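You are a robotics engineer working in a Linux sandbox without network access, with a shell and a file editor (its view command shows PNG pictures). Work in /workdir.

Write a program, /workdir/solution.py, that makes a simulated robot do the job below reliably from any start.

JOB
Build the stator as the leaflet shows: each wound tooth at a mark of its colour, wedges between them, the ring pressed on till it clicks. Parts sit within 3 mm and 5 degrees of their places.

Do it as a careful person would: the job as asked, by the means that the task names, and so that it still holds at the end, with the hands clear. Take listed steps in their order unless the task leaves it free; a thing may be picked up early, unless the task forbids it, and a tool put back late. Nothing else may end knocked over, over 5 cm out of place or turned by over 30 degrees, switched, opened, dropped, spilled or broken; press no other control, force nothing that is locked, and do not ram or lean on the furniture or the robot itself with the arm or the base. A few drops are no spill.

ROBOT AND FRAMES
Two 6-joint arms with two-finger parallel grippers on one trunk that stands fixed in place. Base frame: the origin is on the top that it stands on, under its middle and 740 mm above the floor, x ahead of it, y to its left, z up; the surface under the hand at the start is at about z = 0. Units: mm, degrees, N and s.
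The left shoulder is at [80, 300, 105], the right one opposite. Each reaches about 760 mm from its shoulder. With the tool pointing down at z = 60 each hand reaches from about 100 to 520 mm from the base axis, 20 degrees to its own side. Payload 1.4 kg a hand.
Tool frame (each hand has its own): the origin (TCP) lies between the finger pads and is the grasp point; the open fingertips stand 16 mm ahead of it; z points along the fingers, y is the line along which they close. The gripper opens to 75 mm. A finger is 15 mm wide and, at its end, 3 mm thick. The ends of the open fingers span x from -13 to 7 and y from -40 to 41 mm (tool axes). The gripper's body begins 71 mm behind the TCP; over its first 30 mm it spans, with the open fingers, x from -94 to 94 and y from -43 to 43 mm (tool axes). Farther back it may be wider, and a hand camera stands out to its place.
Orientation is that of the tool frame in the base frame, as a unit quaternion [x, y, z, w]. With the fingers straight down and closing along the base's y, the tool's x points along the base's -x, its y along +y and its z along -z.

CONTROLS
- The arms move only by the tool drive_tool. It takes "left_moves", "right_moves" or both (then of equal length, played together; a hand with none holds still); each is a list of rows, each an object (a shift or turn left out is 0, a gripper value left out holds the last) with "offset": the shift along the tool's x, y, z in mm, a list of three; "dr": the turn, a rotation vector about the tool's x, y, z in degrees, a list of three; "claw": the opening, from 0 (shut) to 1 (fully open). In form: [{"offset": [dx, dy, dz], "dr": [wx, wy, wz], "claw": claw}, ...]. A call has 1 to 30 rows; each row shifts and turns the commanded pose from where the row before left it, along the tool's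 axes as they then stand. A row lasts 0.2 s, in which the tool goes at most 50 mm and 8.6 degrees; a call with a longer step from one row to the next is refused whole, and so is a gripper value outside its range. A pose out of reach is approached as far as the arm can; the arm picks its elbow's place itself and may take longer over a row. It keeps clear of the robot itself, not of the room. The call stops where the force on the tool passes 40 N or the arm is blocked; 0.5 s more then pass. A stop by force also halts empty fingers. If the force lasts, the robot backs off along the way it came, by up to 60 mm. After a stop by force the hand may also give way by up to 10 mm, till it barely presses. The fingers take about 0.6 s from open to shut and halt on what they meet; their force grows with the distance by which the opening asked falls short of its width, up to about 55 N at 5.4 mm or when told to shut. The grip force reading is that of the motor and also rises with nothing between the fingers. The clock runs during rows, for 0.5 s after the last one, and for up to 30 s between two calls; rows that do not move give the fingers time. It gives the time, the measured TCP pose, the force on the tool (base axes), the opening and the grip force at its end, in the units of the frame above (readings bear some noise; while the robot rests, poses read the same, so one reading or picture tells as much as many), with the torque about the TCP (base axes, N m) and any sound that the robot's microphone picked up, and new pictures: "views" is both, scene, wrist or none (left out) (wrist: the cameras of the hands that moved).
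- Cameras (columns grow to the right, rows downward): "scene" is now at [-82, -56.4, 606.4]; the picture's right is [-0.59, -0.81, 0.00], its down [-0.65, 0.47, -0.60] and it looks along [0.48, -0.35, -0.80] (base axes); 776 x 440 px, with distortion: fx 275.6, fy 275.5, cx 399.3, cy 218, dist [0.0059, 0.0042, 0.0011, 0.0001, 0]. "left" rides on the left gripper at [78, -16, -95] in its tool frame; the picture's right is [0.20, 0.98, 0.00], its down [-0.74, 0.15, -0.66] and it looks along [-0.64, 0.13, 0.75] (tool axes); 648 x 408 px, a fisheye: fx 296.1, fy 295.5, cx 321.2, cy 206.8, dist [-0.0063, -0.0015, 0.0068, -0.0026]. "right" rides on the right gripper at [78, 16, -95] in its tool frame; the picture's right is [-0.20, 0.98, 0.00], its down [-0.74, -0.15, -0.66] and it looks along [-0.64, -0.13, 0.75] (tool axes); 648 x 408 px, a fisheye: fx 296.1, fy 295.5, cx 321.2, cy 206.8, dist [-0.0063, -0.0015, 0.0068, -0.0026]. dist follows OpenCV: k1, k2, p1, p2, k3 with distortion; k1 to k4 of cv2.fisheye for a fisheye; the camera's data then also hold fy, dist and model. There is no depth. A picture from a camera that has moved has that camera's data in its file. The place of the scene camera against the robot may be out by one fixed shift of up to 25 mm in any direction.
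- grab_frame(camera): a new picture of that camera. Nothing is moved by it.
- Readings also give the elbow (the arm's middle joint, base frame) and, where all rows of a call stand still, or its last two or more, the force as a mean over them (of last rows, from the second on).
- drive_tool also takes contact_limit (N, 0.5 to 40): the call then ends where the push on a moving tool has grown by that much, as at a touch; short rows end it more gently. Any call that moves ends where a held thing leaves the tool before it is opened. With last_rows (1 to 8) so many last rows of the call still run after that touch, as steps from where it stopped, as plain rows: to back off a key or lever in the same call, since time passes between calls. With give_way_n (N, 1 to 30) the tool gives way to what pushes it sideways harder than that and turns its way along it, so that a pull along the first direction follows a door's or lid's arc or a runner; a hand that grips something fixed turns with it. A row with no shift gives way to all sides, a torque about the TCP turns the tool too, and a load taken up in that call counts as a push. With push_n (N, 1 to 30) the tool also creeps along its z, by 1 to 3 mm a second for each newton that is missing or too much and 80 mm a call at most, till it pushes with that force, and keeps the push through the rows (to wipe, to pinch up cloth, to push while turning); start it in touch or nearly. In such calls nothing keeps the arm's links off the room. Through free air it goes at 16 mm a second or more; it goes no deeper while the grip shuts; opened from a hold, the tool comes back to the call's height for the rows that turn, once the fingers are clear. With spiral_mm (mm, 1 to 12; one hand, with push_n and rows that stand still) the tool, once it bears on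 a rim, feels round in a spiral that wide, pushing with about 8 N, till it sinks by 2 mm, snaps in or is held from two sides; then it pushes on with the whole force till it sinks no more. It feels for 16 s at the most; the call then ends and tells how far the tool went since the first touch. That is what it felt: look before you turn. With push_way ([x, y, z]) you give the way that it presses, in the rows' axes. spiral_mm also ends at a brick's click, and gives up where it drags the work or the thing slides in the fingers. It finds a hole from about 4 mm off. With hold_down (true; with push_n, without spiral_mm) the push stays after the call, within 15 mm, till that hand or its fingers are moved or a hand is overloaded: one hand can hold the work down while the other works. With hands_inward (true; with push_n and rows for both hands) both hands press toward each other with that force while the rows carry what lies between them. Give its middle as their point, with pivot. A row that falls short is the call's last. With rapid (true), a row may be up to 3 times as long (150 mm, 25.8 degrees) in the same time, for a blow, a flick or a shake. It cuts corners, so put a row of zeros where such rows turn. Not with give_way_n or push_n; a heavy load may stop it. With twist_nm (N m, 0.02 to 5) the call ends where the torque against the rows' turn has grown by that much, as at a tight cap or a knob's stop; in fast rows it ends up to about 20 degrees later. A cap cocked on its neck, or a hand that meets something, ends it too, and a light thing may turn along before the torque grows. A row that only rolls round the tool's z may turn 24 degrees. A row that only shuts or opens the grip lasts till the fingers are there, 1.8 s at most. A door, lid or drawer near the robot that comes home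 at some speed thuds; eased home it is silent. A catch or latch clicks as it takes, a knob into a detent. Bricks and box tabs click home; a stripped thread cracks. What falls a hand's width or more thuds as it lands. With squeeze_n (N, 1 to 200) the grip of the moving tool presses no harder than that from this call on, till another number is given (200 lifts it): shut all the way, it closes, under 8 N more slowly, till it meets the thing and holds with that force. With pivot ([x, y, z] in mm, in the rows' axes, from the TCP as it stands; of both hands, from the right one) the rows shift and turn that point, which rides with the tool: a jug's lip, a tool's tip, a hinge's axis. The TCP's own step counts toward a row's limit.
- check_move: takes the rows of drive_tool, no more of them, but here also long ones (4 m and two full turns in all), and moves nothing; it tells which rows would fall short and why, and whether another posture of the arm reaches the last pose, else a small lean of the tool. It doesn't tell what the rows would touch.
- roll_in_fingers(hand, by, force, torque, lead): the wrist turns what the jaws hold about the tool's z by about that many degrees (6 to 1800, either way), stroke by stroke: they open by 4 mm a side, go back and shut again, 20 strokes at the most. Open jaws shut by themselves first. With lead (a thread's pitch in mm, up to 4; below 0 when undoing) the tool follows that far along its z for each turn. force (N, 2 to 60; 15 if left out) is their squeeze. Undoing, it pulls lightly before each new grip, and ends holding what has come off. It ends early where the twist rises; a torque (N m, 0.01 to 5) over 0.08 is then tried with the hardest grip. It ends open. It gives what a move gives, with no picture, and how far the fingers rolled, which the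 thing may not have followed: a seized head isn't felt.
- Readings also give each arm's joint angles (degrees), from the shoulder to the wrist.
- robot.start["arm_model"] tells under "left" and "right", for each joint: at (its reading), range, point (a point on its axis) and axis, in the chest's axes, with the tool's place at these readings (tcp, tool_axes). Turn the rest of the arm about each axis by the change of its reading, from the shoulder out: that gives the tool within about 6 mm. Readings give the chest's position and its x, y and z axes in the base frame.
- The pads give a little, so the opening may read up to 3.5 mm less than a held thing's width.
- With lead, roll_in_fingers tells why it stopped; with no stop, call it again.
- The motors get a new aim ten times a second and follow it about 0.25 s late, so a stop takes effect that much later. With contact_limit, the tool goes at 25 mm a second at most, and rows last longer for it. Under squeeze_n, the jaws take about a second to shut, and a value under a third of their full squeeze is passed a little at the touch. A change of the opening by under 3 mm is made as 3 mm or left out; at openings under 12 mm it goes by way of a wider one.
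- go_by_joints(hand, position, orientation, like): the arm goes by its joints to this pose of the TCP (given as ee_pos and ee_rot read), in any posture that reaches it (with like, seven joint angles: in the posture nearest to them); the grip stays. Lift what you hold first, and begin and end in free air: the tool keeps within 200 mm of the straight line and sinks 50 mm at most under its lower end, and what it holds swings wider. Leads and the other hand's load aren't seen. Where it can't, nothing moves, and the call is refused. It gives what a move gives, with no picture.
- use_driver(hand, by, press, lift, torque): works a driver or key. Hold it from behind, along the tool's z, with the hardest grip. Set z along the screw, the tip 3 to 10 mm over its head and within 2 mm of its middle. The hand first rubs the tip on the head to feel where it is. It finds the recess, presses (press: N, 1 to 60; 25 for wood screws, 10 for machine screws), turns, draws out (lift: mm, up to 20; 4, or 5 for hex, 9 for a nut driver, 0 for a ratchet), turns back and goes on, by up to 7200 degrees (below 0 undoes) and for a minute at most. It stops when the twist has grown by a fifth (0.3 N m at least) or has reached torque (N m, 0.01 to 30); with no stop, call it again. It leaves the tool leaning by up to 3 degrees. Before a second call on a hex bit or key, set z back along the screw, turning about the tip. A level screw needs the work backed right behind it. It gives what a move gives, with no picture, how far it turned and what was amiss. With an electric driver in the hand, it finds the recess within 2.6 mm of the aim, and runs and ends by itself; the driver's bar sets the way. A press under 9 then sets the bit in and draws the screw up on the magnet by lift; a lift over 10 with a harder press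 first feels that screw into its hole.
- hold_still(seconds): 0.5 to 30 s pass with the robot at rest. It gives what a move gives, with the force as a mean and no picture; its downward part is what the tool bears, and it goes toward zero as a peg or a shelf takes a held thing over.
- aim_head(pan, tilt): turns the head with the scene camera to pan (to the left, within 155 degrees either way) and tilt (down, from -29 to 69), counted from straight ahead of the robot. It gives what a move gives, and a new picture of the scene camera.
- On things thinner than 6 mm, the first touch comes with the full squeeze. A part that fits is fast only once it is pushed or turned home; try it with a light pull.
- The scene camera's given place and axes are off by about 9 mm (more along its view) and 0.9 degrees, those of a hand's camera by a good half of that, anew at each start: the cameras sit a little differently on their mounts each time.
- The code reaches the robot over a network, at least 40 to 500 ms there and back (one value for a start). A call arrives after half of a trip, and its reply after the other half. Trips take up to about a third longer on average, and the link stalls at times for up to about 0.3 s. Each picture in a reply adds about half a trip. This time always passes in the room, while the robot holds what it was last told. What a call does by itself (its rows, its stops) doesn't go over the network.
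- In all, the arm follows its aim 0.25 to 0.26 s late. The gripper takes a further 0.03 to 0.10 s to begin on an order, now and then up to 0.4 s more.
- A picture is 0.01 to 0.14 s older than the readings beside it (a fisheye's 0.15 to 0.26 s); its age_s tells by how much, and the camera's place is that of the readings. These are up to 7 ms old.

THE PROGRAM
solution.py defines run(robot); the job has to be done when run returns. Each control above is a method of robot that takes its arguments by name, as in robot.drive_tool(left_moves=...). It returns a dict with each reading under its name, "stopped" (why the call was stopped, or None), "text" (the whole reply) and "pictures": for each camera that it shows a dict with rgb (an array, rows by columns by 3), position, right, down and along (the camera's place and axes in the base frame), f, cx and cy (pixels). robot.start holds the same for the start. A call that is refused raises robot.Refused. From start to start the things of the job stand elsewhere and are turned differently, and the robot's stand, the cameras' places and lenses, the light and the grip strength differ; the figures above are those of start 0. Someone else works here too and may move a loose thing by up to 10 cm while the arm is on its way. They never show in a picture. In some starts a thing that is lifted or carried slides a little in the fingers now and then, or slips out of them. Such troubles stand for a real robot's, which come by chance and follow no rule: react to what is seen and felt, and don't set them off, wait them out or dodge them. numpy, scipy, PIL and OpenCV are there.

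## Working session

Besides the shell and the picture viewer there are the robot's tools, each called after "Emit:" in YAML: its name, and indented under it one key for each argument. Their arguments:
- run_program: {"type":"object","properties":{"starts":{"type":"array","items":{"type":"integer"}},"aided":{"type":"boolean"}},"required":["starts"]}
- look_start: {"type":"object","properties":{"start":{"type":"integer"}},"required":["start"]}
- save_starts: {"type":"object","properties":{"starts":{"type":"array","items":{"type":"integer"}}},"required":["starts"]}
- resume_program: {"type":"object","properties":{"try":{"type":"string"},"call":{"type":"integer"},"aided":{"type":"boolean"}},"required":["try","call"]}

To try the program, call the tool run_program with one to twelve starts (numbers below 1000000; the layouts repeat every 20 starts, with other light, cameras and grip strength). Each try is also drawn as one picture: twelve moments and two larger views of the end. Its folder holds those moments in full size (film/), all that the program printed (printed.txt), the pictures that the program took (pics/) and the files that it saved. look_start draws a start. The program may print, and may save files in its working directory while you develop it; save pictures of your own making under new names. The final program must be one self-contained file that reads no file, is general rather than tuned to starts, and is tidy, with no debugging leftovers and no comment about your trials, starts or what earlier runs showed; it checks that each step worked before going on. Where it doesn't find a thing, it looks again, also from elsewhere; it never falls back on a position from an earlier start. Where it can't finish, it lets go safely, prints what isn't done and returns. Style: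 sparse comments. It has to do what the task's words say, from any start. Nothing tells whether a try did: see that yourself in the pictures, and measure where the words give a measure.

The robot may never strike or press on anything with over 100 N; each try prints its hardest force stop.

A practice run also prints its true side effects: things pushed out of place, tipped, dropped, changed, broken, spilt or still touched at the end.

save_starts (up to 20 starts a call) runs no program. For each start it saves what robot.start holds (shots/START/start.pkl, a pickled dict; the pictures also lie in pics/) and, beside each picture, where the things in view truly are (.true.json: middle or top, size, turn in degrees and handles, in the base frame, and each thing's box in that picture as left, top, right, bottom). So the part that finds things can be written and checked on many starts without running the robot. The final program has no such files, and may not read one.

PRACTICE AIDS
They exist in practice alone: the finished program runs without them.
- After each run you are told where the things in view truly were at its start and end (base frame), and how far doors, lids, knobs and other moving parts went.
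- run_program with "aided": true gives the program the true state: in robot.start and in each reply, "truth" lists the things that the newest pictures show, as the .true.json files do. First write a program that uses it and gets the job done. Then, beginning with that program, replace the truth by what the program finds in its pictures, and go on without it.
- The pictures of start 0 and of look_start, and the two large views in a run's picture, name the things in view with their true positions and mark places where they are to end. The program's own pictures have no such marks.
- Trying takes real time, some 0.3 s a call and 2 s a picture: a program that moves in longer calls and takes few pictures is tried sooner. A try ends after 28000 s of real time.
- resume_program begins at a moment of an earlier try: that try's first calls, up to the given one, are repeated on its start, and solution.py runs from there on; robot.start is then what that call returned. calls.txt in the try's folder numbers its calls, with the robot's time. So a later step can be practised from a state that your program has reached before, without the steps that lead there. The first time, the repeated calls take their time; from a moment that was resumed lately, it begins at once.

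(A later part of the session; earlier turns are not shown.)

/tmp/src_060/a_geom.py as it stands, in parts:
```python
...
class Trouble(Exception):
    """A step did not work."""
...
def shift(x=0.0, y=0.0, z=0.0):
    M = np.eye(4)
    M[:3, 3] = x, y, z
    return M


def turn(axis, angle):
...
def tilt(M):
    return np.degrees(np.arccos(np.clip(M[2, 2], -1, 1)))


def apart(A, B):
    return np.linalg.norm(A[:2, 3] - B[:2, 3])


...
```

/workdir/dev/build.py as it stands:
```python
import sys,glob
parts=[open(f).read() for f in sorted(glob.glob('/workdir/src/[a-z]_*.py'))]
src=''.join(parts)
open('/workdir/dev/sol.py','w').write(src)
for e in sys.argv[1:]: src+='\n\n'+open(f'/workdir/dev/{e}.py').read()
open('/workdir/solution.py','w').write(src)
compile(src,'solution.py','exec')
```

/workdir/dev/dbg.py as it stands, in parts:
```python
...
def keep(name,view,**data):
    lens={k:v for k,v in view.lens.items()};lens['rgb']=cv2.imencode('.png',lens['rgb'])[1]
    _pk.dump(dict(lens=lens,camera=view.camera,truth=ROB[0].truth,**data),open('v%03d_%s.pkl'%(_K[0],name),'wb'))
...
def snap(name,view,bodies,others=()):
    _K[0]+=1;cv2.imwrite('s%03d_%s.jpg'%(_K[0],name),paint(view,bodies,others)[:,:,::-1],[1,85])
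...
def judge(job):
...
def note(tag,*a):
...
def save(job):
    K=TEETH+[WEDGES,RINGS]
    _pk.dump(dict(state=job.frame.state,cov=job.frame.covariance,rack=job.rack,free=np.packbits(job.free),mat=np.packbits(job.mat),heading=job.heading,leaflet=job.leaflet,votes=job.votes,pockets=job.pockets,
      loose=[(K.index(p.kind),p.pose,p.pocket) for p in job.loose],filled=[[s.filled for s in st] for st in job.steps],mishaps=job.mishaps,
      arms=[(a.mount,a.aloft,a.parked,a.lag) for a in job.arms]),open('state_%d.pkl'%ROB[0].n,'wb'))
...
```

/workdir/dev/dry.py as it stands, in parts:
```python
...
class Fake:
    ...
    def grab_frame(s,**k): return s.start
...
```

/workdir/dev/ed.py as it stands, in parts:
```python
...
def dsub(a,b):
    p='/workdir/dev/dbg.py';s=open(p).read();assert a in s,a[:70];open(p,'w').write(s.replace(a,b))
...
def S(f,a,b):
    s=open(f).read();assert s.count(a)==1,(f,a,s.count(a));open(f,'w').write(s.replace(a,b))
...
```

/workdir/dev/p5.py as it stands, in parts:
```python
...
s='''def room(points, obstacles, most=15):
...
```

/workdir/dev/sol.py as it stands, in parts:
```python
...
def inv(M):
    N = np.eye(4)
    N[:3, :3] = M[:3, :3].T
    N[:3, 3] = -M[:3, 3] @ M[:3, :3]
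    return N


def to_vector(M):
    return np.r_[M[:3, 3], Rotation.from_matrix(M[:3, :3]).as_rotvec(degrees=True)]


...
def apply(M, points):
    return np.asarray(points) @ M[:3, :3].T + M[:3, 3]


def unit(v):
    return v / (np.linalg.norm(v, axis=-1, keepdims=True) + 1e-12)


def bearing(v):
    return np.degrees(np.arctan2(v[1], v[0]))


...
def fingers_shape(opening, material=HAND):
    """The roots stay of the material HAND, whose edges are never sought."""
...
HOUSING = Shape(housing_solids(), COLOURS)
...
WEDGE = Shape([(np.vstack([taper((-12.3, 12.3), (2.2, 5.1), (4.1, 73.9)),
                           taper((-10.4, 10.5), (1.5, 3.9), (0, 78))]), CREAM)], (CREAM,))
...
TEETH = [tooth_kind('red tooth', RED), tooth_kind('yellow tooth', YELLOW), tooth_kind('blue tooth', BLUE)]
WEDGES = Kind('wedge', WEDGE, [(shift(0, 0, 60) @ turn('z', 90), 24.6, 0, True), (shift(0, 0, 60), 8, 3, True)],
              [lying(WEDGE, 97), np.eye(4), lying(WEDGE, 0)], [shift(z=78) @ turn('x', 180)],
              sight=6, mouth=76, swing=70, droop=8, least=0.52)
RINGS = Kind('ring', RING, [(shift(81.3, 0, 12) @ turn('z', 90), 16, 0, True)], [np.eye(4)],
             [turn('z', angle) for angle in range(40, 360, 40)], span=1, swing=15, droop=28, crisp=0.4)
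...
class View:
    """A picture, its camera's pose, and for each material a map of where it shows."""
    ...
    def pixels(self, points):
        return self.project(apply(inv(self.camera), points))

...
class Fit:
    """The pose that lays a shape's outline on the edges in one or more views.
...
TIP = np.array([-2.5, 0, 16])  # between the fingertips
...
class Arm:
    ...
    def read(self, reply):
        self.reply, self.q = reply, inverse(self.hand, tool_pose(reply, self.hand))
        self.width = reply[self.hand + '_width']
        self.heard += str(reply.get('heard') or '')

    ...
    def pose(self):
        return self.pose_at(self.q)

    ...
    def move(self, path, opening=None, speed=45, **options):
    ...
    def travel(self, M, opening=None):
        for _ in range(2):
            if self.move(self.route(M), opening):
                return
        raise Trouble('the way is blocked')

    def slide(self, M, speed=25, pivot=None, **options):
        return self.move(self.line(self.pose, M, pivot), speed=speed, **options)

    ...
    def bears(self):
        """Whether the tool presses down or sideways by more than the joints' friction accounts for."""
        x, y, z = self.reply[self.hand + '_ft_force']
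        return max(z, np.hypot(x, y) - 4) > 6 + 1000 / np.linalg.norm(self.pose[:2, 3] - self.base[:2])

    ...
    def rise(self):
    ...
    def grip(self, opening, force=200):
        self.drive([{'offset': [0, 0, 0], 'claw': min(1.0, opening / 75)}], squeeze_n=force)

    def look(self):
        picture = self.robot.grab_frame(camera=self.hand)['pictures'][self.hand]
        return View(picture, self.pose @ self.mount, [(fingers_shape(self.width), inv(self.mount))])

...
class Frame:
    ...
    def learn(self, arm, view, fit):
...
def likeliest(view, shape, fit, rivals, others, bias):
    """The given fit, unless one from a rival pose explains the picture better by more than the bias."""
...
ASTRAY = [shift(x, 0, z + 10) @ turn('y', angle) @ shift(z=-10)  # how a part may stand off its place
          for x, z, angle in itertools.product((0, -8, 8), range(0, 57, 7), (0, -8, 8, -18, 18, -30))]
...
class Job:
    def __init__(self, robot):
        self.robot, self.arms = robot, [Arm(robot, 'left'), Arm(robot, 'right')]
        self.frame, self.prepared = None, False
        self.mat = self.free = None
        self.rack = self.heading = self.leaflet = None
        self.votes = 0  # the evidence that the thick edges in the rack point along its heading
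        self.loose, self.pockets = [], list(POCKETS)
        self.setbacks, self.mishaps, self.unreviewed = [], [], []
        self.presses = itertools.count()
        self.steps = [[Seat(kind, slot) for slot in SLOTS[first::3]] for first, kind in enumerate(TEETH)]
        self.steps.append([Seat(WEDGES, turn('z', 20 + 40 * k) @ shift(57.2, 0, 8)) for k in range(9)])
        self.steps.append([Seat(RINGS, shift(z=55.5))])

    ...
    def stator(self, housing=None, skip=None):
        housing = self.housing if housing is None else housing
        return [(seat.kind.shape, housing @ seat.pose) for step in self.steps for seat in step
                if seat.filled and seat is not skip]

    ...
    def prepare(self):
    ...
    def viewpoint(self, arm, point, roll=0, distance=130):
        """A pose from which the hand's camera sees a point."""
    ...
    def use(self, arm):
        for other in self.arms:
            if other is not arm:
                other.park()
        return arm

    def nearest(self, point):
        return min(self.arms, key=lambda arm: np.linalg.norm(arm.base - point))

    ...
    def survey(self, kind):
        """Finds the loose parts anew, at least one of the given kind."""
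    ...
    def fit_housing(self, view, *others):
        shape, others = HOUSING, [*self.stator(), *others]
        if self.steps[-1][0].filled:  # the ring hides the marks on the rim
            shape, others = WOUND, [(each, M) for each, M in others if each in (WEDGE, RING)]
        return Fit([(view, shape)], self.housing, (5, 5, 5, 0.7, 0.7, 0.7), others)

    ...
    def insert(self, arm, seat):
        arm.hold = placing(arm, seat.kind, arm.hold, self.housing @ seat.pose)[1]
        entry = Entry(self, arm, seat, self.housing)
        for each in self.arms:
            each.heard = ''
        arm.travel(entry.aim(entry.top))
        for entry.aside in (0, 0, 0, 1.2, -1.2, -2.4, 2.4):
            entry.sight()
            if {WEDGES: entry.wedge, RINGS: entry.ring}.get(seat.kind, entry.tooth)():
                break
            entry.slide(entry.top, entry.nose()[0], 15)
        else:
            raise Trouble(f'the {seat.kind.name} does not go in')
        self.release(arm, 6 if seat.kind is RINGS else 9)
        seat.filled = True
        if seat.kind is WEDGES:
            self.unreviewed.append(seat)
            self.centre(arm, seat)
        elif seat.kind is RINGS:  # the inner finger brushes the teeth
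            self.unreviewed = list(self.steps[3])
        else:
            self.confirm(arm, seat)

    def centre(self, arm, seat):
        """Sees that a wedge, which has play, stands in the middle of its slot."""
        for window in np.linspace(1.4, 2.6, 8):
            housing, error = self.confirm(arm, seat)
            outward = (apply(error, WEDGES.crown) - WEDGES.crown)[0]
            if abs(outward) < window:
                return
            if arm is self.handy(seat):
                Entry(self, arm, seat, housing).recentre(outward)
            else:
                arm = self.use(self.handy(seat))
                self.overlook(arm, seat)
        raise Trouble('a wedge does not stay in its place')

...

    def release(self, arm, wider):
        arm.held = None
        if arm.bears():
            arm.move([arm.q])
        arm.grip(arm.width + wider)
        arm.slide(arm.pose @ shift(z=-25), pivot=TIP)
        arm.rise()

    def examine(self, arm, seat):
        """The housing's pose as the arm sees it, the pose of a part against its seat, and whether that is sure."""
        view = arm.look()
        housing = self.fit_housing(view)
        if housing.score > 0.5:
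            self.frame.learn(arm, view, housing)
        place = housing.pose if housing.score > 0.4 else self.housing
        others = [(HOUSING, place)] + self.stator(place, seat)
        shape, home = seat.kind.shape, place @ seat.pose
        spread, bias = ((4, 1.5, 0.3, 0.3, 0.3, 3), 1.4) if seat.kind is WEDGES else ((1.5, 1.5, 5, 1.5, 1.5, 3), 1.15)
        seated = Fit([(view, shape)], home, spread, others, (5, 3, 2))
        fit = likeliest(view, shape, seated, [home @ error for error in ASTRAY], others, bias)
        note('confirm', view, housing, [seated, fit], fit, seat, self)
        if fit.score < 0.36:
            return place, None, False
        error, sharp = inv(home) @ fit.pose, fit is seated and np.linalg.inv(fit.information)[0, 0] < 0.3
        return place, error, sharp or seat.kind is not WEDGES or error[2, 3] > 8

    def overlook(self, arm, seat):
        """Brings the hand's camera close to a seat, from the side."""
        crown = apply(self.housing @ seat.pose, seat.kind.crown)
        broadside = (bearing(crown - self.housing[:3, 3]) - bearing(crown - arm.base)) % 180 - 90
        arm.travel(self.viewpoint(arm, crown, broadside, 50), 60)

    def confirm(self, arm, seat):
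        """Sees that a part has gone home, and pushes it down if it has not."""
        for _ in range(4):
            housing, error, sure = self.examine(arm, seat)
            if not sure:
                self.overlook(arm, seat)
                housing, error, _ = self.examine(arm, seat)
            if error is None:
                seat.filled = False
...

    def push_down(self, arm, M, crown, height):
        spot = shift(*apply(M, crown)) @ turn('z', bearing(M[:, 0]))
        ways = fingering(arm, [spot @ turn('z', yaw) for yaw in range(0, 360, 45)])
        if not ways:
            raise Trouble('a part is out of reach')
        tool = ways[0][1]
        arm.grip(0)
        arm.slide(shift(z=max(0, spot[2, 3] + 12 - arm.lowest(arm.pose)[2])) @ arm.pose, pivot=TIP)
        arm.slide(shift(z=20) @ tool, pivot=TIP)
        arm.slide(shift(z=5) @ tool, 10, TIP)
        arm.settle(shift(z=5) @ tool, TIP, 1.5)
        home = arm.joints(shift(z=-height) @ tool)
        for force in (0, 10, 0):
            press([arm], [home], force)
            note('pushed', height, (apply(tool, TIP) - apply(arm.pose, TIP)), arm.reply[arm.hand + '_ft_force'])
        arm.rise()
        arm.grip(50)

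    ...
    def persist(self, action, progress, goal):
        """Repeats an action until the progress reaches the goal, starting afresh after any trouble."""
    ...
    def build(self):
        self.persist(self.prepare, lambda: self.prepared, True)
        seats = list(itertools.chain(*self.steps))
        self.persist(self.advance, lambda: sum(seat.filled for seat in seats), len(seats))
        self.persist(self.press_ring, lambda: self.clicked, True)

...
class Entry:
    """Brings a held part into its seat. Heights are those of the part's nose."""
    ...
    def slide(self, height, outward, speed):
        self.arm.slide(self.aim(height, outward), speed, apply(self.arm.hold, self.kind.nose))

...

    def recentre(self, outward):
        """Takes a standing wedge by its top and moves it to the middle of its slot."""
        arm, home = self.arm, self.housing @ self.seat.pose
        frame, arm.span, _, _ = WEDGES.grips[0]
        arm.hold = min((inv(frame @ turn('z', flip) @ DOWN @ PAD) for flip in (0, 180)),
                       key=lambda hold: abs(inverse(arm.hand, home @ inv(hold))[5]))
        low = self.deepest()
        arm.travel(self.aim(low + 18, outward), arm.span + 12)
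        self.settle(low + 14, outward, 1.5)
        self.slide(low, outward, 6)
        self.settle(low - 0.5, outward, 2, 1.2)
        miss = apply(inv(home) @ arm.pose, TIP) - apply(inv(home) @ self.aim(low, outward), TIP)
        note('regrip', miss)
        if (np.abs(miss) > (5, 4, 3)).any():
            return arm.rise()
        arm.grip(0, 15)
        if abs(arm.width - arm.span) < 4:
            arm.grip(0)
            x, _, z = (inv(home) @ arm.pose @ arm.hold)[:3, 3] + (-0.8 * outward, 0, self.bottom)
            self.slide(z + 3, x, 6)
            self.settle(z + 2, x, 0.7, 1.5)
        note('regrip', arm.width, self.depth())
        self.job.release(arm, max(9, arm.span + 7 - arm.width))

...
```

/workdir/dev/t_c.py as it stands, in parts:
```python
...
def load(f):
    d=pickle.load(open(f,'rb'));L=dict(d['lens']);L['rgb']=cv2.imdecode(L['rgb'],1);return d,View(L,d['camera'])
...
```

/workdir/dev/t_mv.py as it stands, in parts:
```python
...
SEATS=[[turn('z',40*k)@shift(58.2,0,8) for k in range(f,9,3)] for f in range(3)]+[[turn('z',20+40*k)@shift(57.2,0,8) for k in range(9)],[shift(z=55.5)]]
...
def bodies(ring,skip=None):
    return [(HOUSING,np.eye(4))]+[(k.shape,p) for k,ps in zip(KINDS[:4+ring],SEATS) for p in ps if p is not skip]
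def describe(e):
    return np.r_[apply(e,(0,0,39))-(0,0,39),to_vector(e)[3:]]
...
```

```bash
cd /workdir/dev; cat > t_mv3.py <<'E'
from t_mv import *
for ring in(0,1):
    V=[View(L,c,[(fingers_shape(60),f)]) for L,c,f in pickle.load(open('/tmp/v1005_%d.pkl'%ring,'rb'))]
    for k in(1,2):
        seat=SEATS[3][k]
        for v in V:
            c=apply(inv(seat),v.camera[:3,3]);u=v.pixels(apply(seat,(3,0,78)))
            f=Fit([(v,WEDGE)],seat,(4,1.5,4,2,5,3),bodies(ring,seat),(8,5,3,2))
            g=likeliest(v,WEDGE,f,[seat@e for e in ASTRAY],bodies(ring,seat),1.4)
            print(ring,k,c.round(),u.round(),'%.2f/%d'%(f.score,f.count),describe(inv(seat)@f.pose),np.sqrt(np.diag(np.linalg.inv(f.information)))[[0,2,4]],'' if g is f else describe(inv(seat)@g.pose))
E
OMP_NUM_THREADS=1 python t_mv3.py
```

```text
0 1 [-78.  82. 214.] [529.  81.] 0.90/52 [-3.1 -0.9  0.  -0.6  5.2 -0.3] [1.  1.7 0.9] 
0 1 [-156.   25.  215.] [216. 231.] 0.92/24 [-0.3 -0.2 -0.2 -0.8  0.1  0.5] [2.1 3.1 2.2] 
0 1 [-128.   50.  215.] [519. 143.] 0.98/43 [-1.2 -0.9 -0.8 -0.6  3.4 -0.1] [2.6 2.3 2.2] 
0 1 [-124.   83.  212.] [275. 228.] 0.84/24 [-3.  -0.9  0.8 -0.8  3.5  0.8] [1.8 2.5 2.3] 
0 1 [-149.   -3.  209.] [479. 182.] 0.85/17 [-0.1 -0.1 -0.5  0.3  0.3 -1.7] [3.5 3.2 3.7] 
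0 1 [-83. -81. 211.] [355. 193.] 0.85/53 [-4.   0.4  0.3  0.3  5.9 -0.9] [1.  1.8 0.9] 
0 1 [  5.  77. 211.] [318. 138.] 0.89/29 [-1.9 -0.1  0.5  0.2  2.1  0.9] [2.6 1.5 2.1] 
0 1 [-64. 107. 207.] [319. 199.] 0.84/54 [-3.8 -0.7  0.5 -0.4  5.6  0.3] [0.8 1.4 0.8] 
0 1 [-125.   82.  209.] [273. 233.] 0.88/24 [-2.9 -0.7  1.  -0.8  3.3  1.2] [1.8 2.6 2.4] 
0 2 [-20.  76. 214.] [490.  22.] 1.00/18 [ 0.9 -0.6  2.2  0.4  0.4  0.1] [3.  2.7 2.4] 
0 2 [-117.   83.  215.] [272. 230.] 0.39/4 [ 1.8 -0.3  1.4  0.2  1.8 -0.2] [3.4 3.2 3.3] [ 4.3 -2.1 15.4  0.   8.6 -0.4]
0 2 [-79.  84. 215.] [528.  80.] 0.79/32 [ 1.8 -0.2  3.   0.4 -0.3  0.9] [1.6 1.9 1.4] 
0 2 [-55. 106. 212.] [320. 198.] 0.83/34 [ 0.8 -0.2  3.4  0.1  0.7  0.2] [1.7 1.5 1.6] 
0 2 [-130.   57.  209.] [522. 138.] 0.58/23 [ 2.7 -0.   1.7  0.5  1.   0.6] [2.7 3.1 2.6] 
0 2 [-129.  -46.  211.] [414. 212.] 0.14/2 [-2.5  0.1 -1.  -0.1 -2.  -0. ] [3.5 3.4 3.4] [14.6  3.6 37.9  0.4 17.8  0.7]
0 2 [ 40.  19. 211.] [270.  76.] 0.00/0 [0. 0. 0. 0. 0. 0.] [4. 4. 5.] [ 4.   1.5  5.2  1.6 -6.5  1. ]
0 2 [  6.  86. 207.] [330. 143.] 1.00/34 [ 0.6  0.1  4.  -0.1 -0.5 -0.4] [1.9 1.3 1.5] 
0 2 [-56. 106. 209.] [319. 203.] 0.84/35 [ 0.8  0.2  4.4 -0.2 -0.1  0.2] [1.8 1.4 1.6] 
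1 1 [-123.   83.  211.] [275. 224.] 0.88/22 [-2.7 -0.7  0.7 -0.8  3.3  0.8] [1.8 2.6 2.3] 
1 1 [-154.   25.  213.] [215. 231.] 1.00/28 [-0.5  0.1 -0.4 -0.9  1.5  0.3] [2.1 3.  2.3] 
1 1 [-79.  84. 216.] [526.  82.] 0.92/50 [-3.  -0.6  0.4 -0.9  4.7 -0.1] [1.  1.7 0.9] 
1 1 [-127.   52.  214.] [518. 146.] 1.00/39 [-1.1 -0.7 -0.9 -0.9  3.5 -0.2] [2.6 2.3 2.2] 
1 1 [-148.   -4.  211.] [478. 179.] 1.00/20 [-0.   0.3 -0.6  0.1  0.4 -0.4] [3.5 3.1 3.5] 
1 1 [-135.  -55.  206.] [421. 205.] 1.00/28 [-3.4  0.6 -1.   1.1  3.1 -1.2] [1.9 3.  3.3] 
1 1 [-81. -80. 211.] [359. 192.] 0.93/60 [-4.1  0.4  1.   0.6  5.5 -1.2] [0.9 1.6 0.8] 
1 1 [-66. 106. 208.] [324. 199.] 0.86/54 [-3.8 -0.6  0.3 -0.   5.8  0.2] [0.8 1.4 0.8] 
1 1 [-123.   83.  209.] [273. 226.] 0.85/22 [-2.7 -0.5  1.  -0.8  3.4  1.4] [1.8 2.6 2.4] 
1 1 [  2.  76. 214.] [321. 136.] 0.92/30 [-1.9  0.3  1.7 -0.2  1.8  0.2] [2.7 1.5 2.1] 
1 2 [-54. 106. 211.] [321. 194.] 0.84/35 [ 0.8  0.2  3.8 -0.2  0.5  0.2] [1.6 1.4 1.4] 
1 2 [-115.   81.  213.] [273. 231.] 0.81/12 [ 3.1 -0.5  2.5  0.5  2.5 -0.1] [2.8 2.7 3.1] 
1 2 [-20.  79. 216.] [488.  24.] 1.00/19 [ 0.9 -0.6  1.7  0.5  0.7  0.3] [3.  2.7 2.4] 
1 2 [-77.  85. 214.] [527.  83.] 0.97/40 [ 1.8  0.1  3.2 -0.   0.2  0.8] [1.5 1.7 1.4] 
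1 2 [-130.   55.  211.] [520. 135.] 0.87/35 [2.3 0.2 2.5 0.1 0.6 0.3] [2.8 2.3 2.4] 
1 2 [-152.    8.  206.] [480. 192.] 0.28/4 [ 0.7  0.8  0.6 -0.7  0.5  0.5] [3.6 3.1 4. ] [ 3.7  1.2  6.2 -0.8  7.9  0.1]
1 2 [-127.  -46.  211.] [418. 211.] 0.00/0 [0. 0. 0. 0. 0. 0.] [4. 4. 5.] [19.1 -0.  30.4  0.1 18.4 -0. ]
1 2 [  4.  87. 208.] [336. 143.] 0.97/33 [ 0.6  0.5  4.4 -0.4 -0.7 -0.4] [1.9 1.2 1.5] 
1 2 [-54. 106. 209.] [319. 196.] 0.82/35 [ 0.7  0.5  4.4 -0.4  0.1  0.3] [1.8 1.4 1.6] 
1 2 [ 37.  20. 214.] [274.  74.] 0.00/0 [0. 0. 0. 0. 0. 0.] [4. 4. 5.] [ 4.7  0.7  6.5  0.3 -6.9  0.7]
```

```bash
cd /workdir/dev; cat > t_mv4.py <<'E'
from t_mv import *
G=pickle.load(open('/tmp/mv%s.pkl'%sys.argv[1],'rb'));R={}
for g in G:
    T=g['truth'];te=np.array([x['centre'] for x in T if 'tooth' in x['name']])
    if len(te)<9 or len(g['V'])<6: continue
    c=te[:,:2].mean(0);y0=bearing(g['housing'][:,0]);V=[]
    for d in g['V'][-9:]:
        L=dict(d['lens']);L['rgb']=cv2.imdecode(L['rgb'],1);r='W' if g['ring'] else 'H'
        if d['s'+r]>.5: V.append(View(L,inv(d[r])@d['cam'],[(fingers_shape(60),d['fing'])]));V[-1].seat=d['seat']
    for t in T:
        d=np.array(t['centre'][:2])-c;w='wedge' in t['name'];k=int(round((bearing(d)-y0-20*w)/40))%9
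        seat,sh=(SEATS[3][k],WEDGE) if w else (SEATS[k%3][k//3],TEETH[k%3].shape)
        true=np.array([np.linalg.norm(d)-(57.2 if w else 58.2),t['centre'][2]-(47 if w else 42),t['tilt']%90])
        t0=time.time();f=Fit([(v,sh) for v in V],seat,(4,1.5,4,2,5,3),bodies(g['ring'],seat));e=describe(inv(seat)@f.pose)
        R.setdefault((w,g['ring']),[]).append([e[0]-true[0],e[2]-true[1],np.hypot(e[3],e[4])-true[2],e[1],e[5],f.score,time.time()-t0])
        if (abs(e[0]-true[0])>1.3 or abs(e[2]-true[1])>1.2 or np.hypot(e[3],e[4])>2 or true[1]>1): print(g['run'],g['ring'],w,k,len(V),len({round(bearing(v.seat[:,0])) for v in V}),'%.2f'%f.score,e,true)
for k in sorted(R):
    A=np.array(R[k]);print(k,len(A),'mean',A.mean(0).round(2).tolist(),'sd',A.std(0).round(2).tolist(),'max',np.abs(A).max(0)[:5].round(1).tolist(),'minscore %.2f'%A[:,5].min())
E
export OMP_NUM_THREADS=1; (timeout 560 python t_mv4.py 0 > /tmp/o0 2>&1 &  timeout 560 python t_mv4.py 1 > /tmp/o1 2>&1; wait); cat /tmp/o0; echo; cat /tmp/o1
```

```text
058_start317 0 False 6 9 6 0.71 [-0.3  0.3 -0.2  0.2  1.5  0.3] [1.3 0.  0. ]
(False, 0) 153 mean [-0.47, 0.12, 0.48, 0.0, -0.02, 0.8, 0.63] sd [0.33, 0.13, 0.27, 0.42, 0.94, 0.05, 0.06] max [1.6, 0.5, 1.5, 1.4, 3.5] minscore 0.52
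(False, 1) 54 mean [-0.45, -0.02, 0.47, -0.05, 0.23, 0.83, 1.23] sd [0.34, 0.11, 0.28, 0.28, 0.92, 0.04, 0.21] max [1.2, 0.3, 1.2, 0.8, 2.9] minscore 0.74
(True, 0) 119 mean [-0.21, -0.06, 0.46, -0.04, -0.08, 0.85, 0.21] sd [0.35, 0.16, 0.27, 0.44, 0.84, 0.06, 0.02] max [1.1, 0.5, 1.3, 1.3, 2.9] minscore 0.55
(True, 1) 42 mean [-0.09, -0.24, 0.52, -0.08, 0.14, 0.87, 0.32] sd [0.37, 0.16, 0.36, 0.38, 0.71, 0.04, 0.04] max [0.9, 0.6, 1.8, 1.3, 2.3] minscore 0.78

054_start234 0 True 2 7 6 0.84 [-0.   0.1 -0.  -0.1  2.1 -0.6] [1.2 0.  0. ]
054_start234 0 True 5 7 6 0.97 [-0.6 -0.3  3.5  0.1 -1.2  0.6] [-0.4  4.   1. ]
054_start237 0 False 3 6 5 0.83 [-0.5 -0.1 -0.3  0.2  0.8 -0.5] [0.8 0.  0. ]
054_start237 0 True 2 6 5 0.83 [-1.  -0.2 -0.   0.1  1.7  0.5] [0.3 0.  0. ]
058_start310 0 True 1 9 9 0.77 [ 3.2  0.  -0.3  0.  -2.9  0.3] [1.4 0.  0. ]
(False, 0) 153 mean [-0.42, 0.13, 0.48, -0.01, 0.08, 0.81, 0.6] sd [0.35, 0.15, 0.27, 0.45, 1.0, 0.06, 0.08] max [1.3, 0.8, 1.5, 1.4, 3.7] minscore 0.47
(False, 1) 45 mean [-0.39, -0.0, 0.44, -0.03, 0.35, 0.83, 1.33] sd [0.29, 0.12, 0.23, 0.33, 1.09, 0.05, 0.1] max [1.1, 0.3, 1.1, 0.8, 3.7] minscore 0.72
(True, 0) 119 mean [-0.19, -0.05, 0.51, -0.05, 0.08, 0.87, 0.21] sd [0.47, 0.19, 0.39, 0.47, 0.84, 0.05, 0.02] max [1.8, 0.5, 2.9, 1.2, 3.2] minscore 0.59
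(True, 1) 35 mean [-0.15, -0.17, 0.56, 0.04, 0.22, 0.89, 0.35] sd [0.38, 0.2, 0.35, 0.44, 0.88, 0.04, 0.02] max [0.8, 0.5, 1.7, 0.9, 2.4] minscore 0.80
```

```bash
cd /workdir/dev; cat ed.py; cat > /tmp/e1.py <<'E'
from ed import *
S(G,"        self.setbacks, self.mishaps, self.unreviewed = [], [], []\n","        self.setbacks, self.mishaps = [], []\n        self.reviewed, self.faults = False, []  # whether the stator is as it was last gone over, and what was amiss\n")
S(G,"""        seat.filled = True
        if seat.kind is WEDGES:
            self.unreviewed.append(seat)
            self.centre(arm, seat)
        elif seat.kind is RINGS:  # the inner finger brushes the teeth
            self.unreviewed = list(self.steps[3])
        else:
            self.confirm(arm, seat)
""","""        seat.filled, self.reviewed = True, False
        if seat.kind is WEDGES:
            self.centre(arm, seat)
        elif seat.kind is not RINGS:
            self.confirm(arm, seat)
""")
s=open(G).read()
a=s.index("    def centre(self, arm, seat):");b=s.index("    def push_down(self")
s=s[:a]+'''    def release(self, arm, wider):
        arm.held = None
        if arm.bears():
            arm.move([arm.q])
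        arm.grip(arm.width + wider)
        arm.slide(arm.pose @ shift(z=-25), pivot=TIP)
        arm.rise()

    # ------------------------------------------------------------ checking

    def glance(self, arm):
        """A picture whose camera is placed against the housing, and the housing's pose as the arm sees it."""
        view = arm.look()
        fit = self.fit_housing(view)
        if fit.score > 0.5:
            self.frame.learn(arm, view, fit)
        housing = fit.pose if fit.score > 0.4 else self.housing
        view.camera = inv(housing) @ view.camera
        view.score = fit.score
        return view, housing

    def overlook(self, arm, seat):
        """A glance at a seat from close by and from the side."""
        crown = apply(self.housing @ seat.pose, seat.kind.crown)
        broadside = (bearing(crown - self.housing[:3, 3]) - bearing(crown - arm.base)) % 180 - 90
        self.use(arm).travel(self.viewpoint(arm, crown, broadside, 50), 60)
        return self.glance(arm)

    def handy(self, seat):
        return self.nearest((self.housing @ seat.pose)[:3, 3])

    def examine(self, seat, views):
        """The pose of a part against its seat, or None, and whether that is sure. The first view shows it best."""
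        shape, others = seat.kind.shape, [(HOUSING, np.eye(4))] + self.stator(np.eye(4), seat)
        if len(views) > 1:
            spread, reaches, bias = (4, 1.5, 4, 2, 5, 3), (8, 5, 3, 2), 1.4
        elif seat.kind is WEDGES:  # one picture cannot tell its height or lean from its play
            spread, reaches, bias = (4, 1.5, 0.3, 0.3, 0.3, 3), (5, 3, 2), 1.4
        else:
            spread, reaches, bias = (1.5, 1.5, 5, 1.5, 1.5, 3), (5, 3, 2), 1.15
        seated = Fit([(view, shape) for view in views], seat.pose, spread, others, reaches)
        fit = likeliest(views[0], shape, seated, [seat.pose @ error for error in ASTRAY], others, bias)
        note('confirm', views, [seated, fit], fit, seat, self)
        if fit.score < 0.36:
            return None, False
        error, sharp = inv(seat.pose) @ fit.pose, fit is seated and np.linalg.inv(fit.information)[0, 0] < 0.3
        return error, sharp or seat.kind is not WEDGES or error[2, 3] > 8

    def confirm(self, arm, seat):
        """Sees that a part has gone home, and pushes it down if it has not."""
        for _ in range(4):
            view, housing = self.glance(arm)
            error, sure = self.examine(seat, [view])
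            if not sure:
                view, housing = self.overlook(arm, seat)
                error, _ = self.examine(seat, [view])
            if error is None:
                seat.filled = False
                raise Trouble(f'the {seat.kind.name} is not in its place')
            if moved(error, seat.kind.crown)[2] < 2.5:
                return housing, error
            self.push_down(arm, housing, seat, error)
        raise Trouble(f'the {seat.kind.name} does not go home')

    def centre(self, arm, seat):
        """Sees that a wedge, which has play, stands in the middle of its slot."""
        for window in np.linspace(1.4, 2.6, 8):
            housing, error = self.confirm(arm, seat)
            if abs(moved(error, WEDGES.crown)[0]) < window:
                return
            if arm is self.handy(seat):
                Entry(self, arm, seat, housing).recentre(error)
            else:
                arm = self.handy(seat)
                self.overlook(arm, seat)

    def review(self):
        """Goes over the stator from all sides, since each wedge that moves shifts the teeth that hold its neighbours."""
        for attempt in itertools.count():
            if self.reviewed:
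                return
            wedges = sorted(self.steps[3], key=lambda each: self.handy(each).parked)
            views = {seat: self.overlook(self.handy(seat), seat)[0] for seat in wedges}
            errors = {seat: self.examine(seat, [views[k] for k in sorted(views, key=lambda k: apart(k.pose, seat.pose))])[0]
                      for seat in itertools.chain(*self.steps[:4])}
            self.faults = [seat for seat, error in errors.items() if seat.amiss(error, 1.9 + 0.15 * attempt)]
            note('review', [(bearing(seat.pose[:, 0]), errors[seat]) for seat in self.faults], self)
            self.reviewed = not self.faults or attempt == 6
            for seat in [] if self.reviewed else self.faults:
                self.mend(self.handy(seat), seat, errors[seat])

    def mend(self, arm, seat, error):
        _, housing = self.overlook(arm, seat)
        if error is None:
            self.confirm(arm, seat)
        elif moved(error, seat.kind.crown)[2] > 1.3 and (seat.kind is not WEDGES or tilt(error) < 3 or error[2, 3] > 8):
            self.push_down(arm, housing, seat, error)
        else:
            Entry(self, arm, seat, housing).recentre(error)

'''+s[b:]
open(G,'w').write(s)
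S(G,"""    def push_down(self, arm, M, crown, height):
        spot = shift(*apply(M, crown)) @ turn('z', bearing(M[:, 0]))
""","""    def push_down(self, arm, housing, seat, error):
        M, height = housing @ seat.pose @ error, moved(error, seat.kind.crown)[2]
        spot = shift(*apply(M, seat.kind.crown)) @ turn('z', bearing(M[:, 0]))
""")
S(G,'''    def recentre(self, outward):
        """Takes a standing wedge by its top and moves it to the middle of its slot."""
        arm, home = self.arm, self.housing @ self.seat.pose
''','''    def recentre(self, error):
        """Takes a standing wedge by its top and moves it to the middle of its slot."""
        arm, home, outward = self.arm, self.housing @ self.seat.pose, moved(error, WEDGES.crown)[0]
''')
S(G,"""            self.slide(z + 3, x, 6)
""","""            if tilt(error) > 2.5:  # its foot is caught between the teeth
                self.slide(z + 45, x, 8)
                note('lifted', self)
            self.slide(z + 3, x, 6)
""")
E
python /tmp/e1.py 2>&1 | tail -3; grep -n "class Seat" -A8 ../src/*.py; grep -n "^def " ../src/a_geom.py; grep -n "def apart" -A4 ../src/a_geom.py;  grep -n "def tilt" -A4 ../src/a_geom.py
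```

```text
def sub(f,a,b,n=1):
    p='/workdir/src/'+f;s=open(p).read();assert s.count(a)>=1,(f,a[:70]);open(p,'w').write(s.replace(a,b) if n==0 else s.replace(a,b,n))
def dsub(a,b):
    p='/workdir/dev/dbg.py';s=open(p).read();assert a in s,a[:70];open(p,'w').write(s.replace(a,b))
g='g_job.py'
A,B,C,D,E,F,G=['/workdir/src/'+n+'.py' for n in('a_geom','b_shapes','c_vision','d_arm','e_find','f_plan','g_job')]
def S(f,a,b):
    s=open(f).read();assert s.count(a)==1,(f,a,s.count(a));open(f,'w').write(s.replace(a,b))
def between(f,a,b,new):
    s=open(f).read();i=s.index(a);j=s.index(b,i);open(f,'w').write(s[:i]+new+s[j:])
  File "/tmp/e1.py", line 1, in <module>
    from ed import *
ModuleNotFoundError: No module named 'ed'
../src/f_plan.py:13:class Seat:
../src/f_plan.py-14-    """A place in the housing's frame."""
../src/f_plan.py-15-
../src/f_plan.py-16-    def __init__(self, kind, pose):
../src/f_plan.py-17-        self.kind, self.pose, self.filled = kind, pose, False
../src/f_plan.py-18-
../src/f_plan.py-19-
../src/f_plan.py-20-class Pick:
../src/f_plan.py-21-    """One way to take a part; hold is the part's pose in the tool frame once the fingers have squared it."""
22:def shift(x=0.0, y=0.0, z=0.0):
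28:def turn(axis, angle):
37:def inv(M):
44:def to_vector(M):
48:def from_vector(v):
54:def apply(M, points):
58:def unit(v):
62:def bearing(v):
66:def tilt(M):
70:def apart(A, B):
74:def twist(A, B):
88:def links(hand, q):
95:def forward(hand, q):
99:def bulk(hand, q):
106:def inverse(hand, M):
70:def apart(A, B):
71-    return np.linalg.norm(A[:2, 3] - B[:2, 3])
72-
73-
74-def twist(A, B):
66:def tilt(M):
67-    return np.degrees(np.arccos(np.clip(M[2, 2], -1, 1)))
68-
69-
70-def apart(A, B):
```

```bash
cd /workdir/dev; python - <<'E'
s=open('/tmp/e1.py').read()
s=s.replace("        view.score = fit.score\n","        note('glance', view, fit)\n")
s=s.replace("elif moved(error, seat.kind.crown)[2] > 1.3 and (seat.kind is not WEDGES or tilt(error) < 3 or error[2, 3] > 8):","elif seat.kind is not WEDGES or moved(error, WEDGES.crown)[2] > 1.3:")
s+='''
S(A,"def unit(v):","def moved(M, point):\\n    return apply(M, point) - point\\n\\n\\ndef unit(v):")
S(F,"""        self.kind, self.pose, self.filled = kind, pose, False
""","""        self.kind, self.pose, self.filled = kind, pose, False

    def amiss(self, error, window):
        \\"\\"\\"Whether a part that stands so against it is too far off. A tooth can only be too high.\\"\\"\\"
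        miss = moved(error, self.kind.shape.middle)
        return max(np.linalg.norm(miss), 0.6 * tilt(error)) > window if self.kind is WEDGES else miss[2] > window
""")
S(G,"if seat.amiss(error, 1.9 + 0.15 * attempt)]","if error is None or seat.amiss(error, window)]")
S(G,"""        for attempt in itertools.count():
            if self.reviewed:
""","""        for rounds_left, window in zip(range(6, -1, -1), np.linspace(1.9, 2.7, 7)):
            if self.reviewed:
""")
S(G,"self.reviewed = not self.faults or attempt == 6","self.reviewed = not (self.faults and rounds_left)")
S(G,"""        self.persist(self.press_ring, lambda: self.clicked, True)
""","""        self.persist(self.press_ring, lambda: self.clicked, True)
        self.reviewed = False
        self.persist(self.review, lambda: self.reviewed, True)
        if self.faults:
            raise Trouble('a part does not stay in its place')
""")
S(G,"""        return ', '.join(wanting + ['the ring to press home'])
""","""        wanting += [f'a {seat.kind.name} to seat better' for seat in self.faults if seat.filled]
        return ', '.join(wanting + ['the ring to press home'] * (not self.clicked)) or 'the last check'
""")
dsub("""        view,H,fits,b,seat,job=a;o='%.2f %s at %s'%(H.score,' '.join('%.0f'%(100*f.score) for f in fits),f1(to_vector(inv(H.pose@seat.pose)@b.pose)));snap(tag,view,[(seat.kind.shape,b.pose),(HOUSING,H.pose)],job.stator(H.pose,seat));keep(tag,view,housing=H.pose,seat=seat.pose,filled=[[s.filled for s in st] for st in job.steps])
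        save(job)
""","""        views,fits,b,seat,job=a;view=views[0];I=np.eye(4);e=inv(seat.pose)@b.pose
        o='%s%.0f %.2f %s at %s'%(seat.kind.name[0],bearing(seat.pose[:,0]),view.hs,' '.join('%.0f'%(100*f.score) for f in fits),f1(np.r_[moved(e,seat.kind.shape.middle),to_vector(e)[3:]] if len(views)>1 else to_vector(e)))
        if len(views)==1: snap(tag,view,[(seat.kind.shape,b.pose),(HOUSING,I)],job.stator(I,seat));keep(tag,view,housing=I,seat=seat.pose,filled=[[s.filled for s in st] for st in job.steps]);save(job)
        else: tag='multi'
""")
dsub("""    elif tag=='ring':""","""    elif tag=='glance':
        view,fit=a;view.hs=fit.score;return
    elif tag=='lifted':
        E,=a;v=E.arm.look();snap(tag,v,[]);o='w %.1f F %s'%(E.arm.width,f1(E.arm.reply[E.arm.hand+'_ft_force']))
    elif tag=='review':
        L,job=a;save(job);o=' '.join('%.0f:%s'%(k,None if e is None else f1(to_vector(e))) for k,e in L)+' |'+judge(job)
    elif tag=='ring':""")
'''
open('/workdir/dev/e1.py','w').write(s)
E
python e1.py && rm e1.py; grep -n "unreviewed" ../src/*.py; cat > x_1005.py <<'E'
def run(robot):
    ROB[0]=Tap(robot);rb=ROB[0]
    st=dict(rb.start);st['pictures']={h:rb.grab_frame(camera=h)['pictures'][h] for h in('left','right')};rb.start=st
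    job=Job(rb)
    for step in job.steps[:4]:
        for s in step: s.filled=True
    job.pockets=[]
    global Job_
    try:
        job.prepare();job.survey(RINGS);job.build();note('end',job)
    except Exception: log(_tb.format_exc());print('crash')
E
cd ..; python dev/build.py dbg x_1005; sed -n 586,592p runs/060_start1005/calls.txt
```

```text
586 798.7 s drive_tool
587 799.8 s drive_tool
588 800.8 s drive_tool
589 801.9 s drive_tool
590 802.1 s grab_frame
591 806.4 s drive_tool
592 806.5 s grab_frame
```

Emit:
resume_program:
  try: "060_start1005"
  call: 590
  aided: true

```text
start 1005: the program ran to its end; ended at 1198 s after 181 calls; force stops 0; side effects: none; picture: runs/061_start1005/film.png
truly, at the start (base frame, mm): red wound tooth middle [410.0, -19.0, 34.0], turned 72.0 degrees; yellow wound tooth middle [91.0, 18.0, 34.0], turned 36.0 degrees; blue wound tooth middle [360.0, 28.0, 34.0], turned 14.0 degrees; red wound tooth middle [125.0, -112.0, 34.0], turned 68.0 degrees; yellow wound tooth middle [179.0, 55.0, 34.0], turned 34.0 degrees; blue wound tooth middle [177.0, 134.0, 34.0], turned 46.0 degrees; red wound tooth middle [231.0, -108.0, 34.0], turned 64.0 degrees; yellow wound tooth middle [250.0, 31.0, 34.0], turned -136.0 degrees; blue wound tooth middle [303.0, -177.0, 34.0], turned 56.0 degrees; cream spacer wedge middle [364.0, -463.0, 45.0], turned -11.0 degrees; cream spacer wedge middle [415.0, -473.0, 45.0], turned -11.0 degrees; cream spacer wedge middle [466.0, -483.0, 45.0], turned -11.0 degrees; cream spacer wedge middle [372.0, -424.0, 45.0], turned -11.0 degrees; cream spacer wedge middle [423.0, -434.0, 45.0], turned -11.0 degrees; cream spacer wedge middle [474.0, -444.0, 45.0], turned -11.0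 degrees; cream spacer wedge middle [380.0, -384.0, 45.0], turned -11.0 degrees
truly, at the end (base frame, mm): red wound tooth middle [419.0, -88.0, 42.0], turned 105.0 degrees; yellow wound tooth middle [430.0, -204.0, 42.0], turned -94.0 degrees; blue wound tooth middle [468.0, -194.0, 42.0], turned -55.0 degrees; red wound tooth middle [491.0, -161.0, 42.0], turned -13.0 degrees; yellow wound tooth middle [488.0, -121.0, 42.0], turned 27.0 degrees; blue wound tooth middle [377.0, -150.0, 42.0], turned -175.0 degrees; red wound tooth middle [393.0, -186.0, 42.0], turned -135.0 degrees; yellow wound tooth middle [387.0, -111.0, 42.0], turned 147.0 degrees; blue wound tooth middle [459.0, -91.0, 42.0], turned 65.0 degrees; cream spacer wedge middle [379.0, -129.0, 47.0], turned 167.0 degrees; cream spacer wedge middle [450.0, -202.0, 47.0], turned -74.0 degrees; cream spacer wedge middle [475.0, -105.0, 47.0], turned 47.0 degrees; cream spacer wedge middle [383.0, -169.0, 47.0], turned -155.0 degrees; cream spacer wedge middle [439.0, -87.0, 47.0], turned 85.0 degrees; cream spacer wedge middle [402.0, -97.0, 47.0], turned 125.0 degrees; cream spacer wedge middle [411.0, -196.0, 47.0], turned -115.0 degrees
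```

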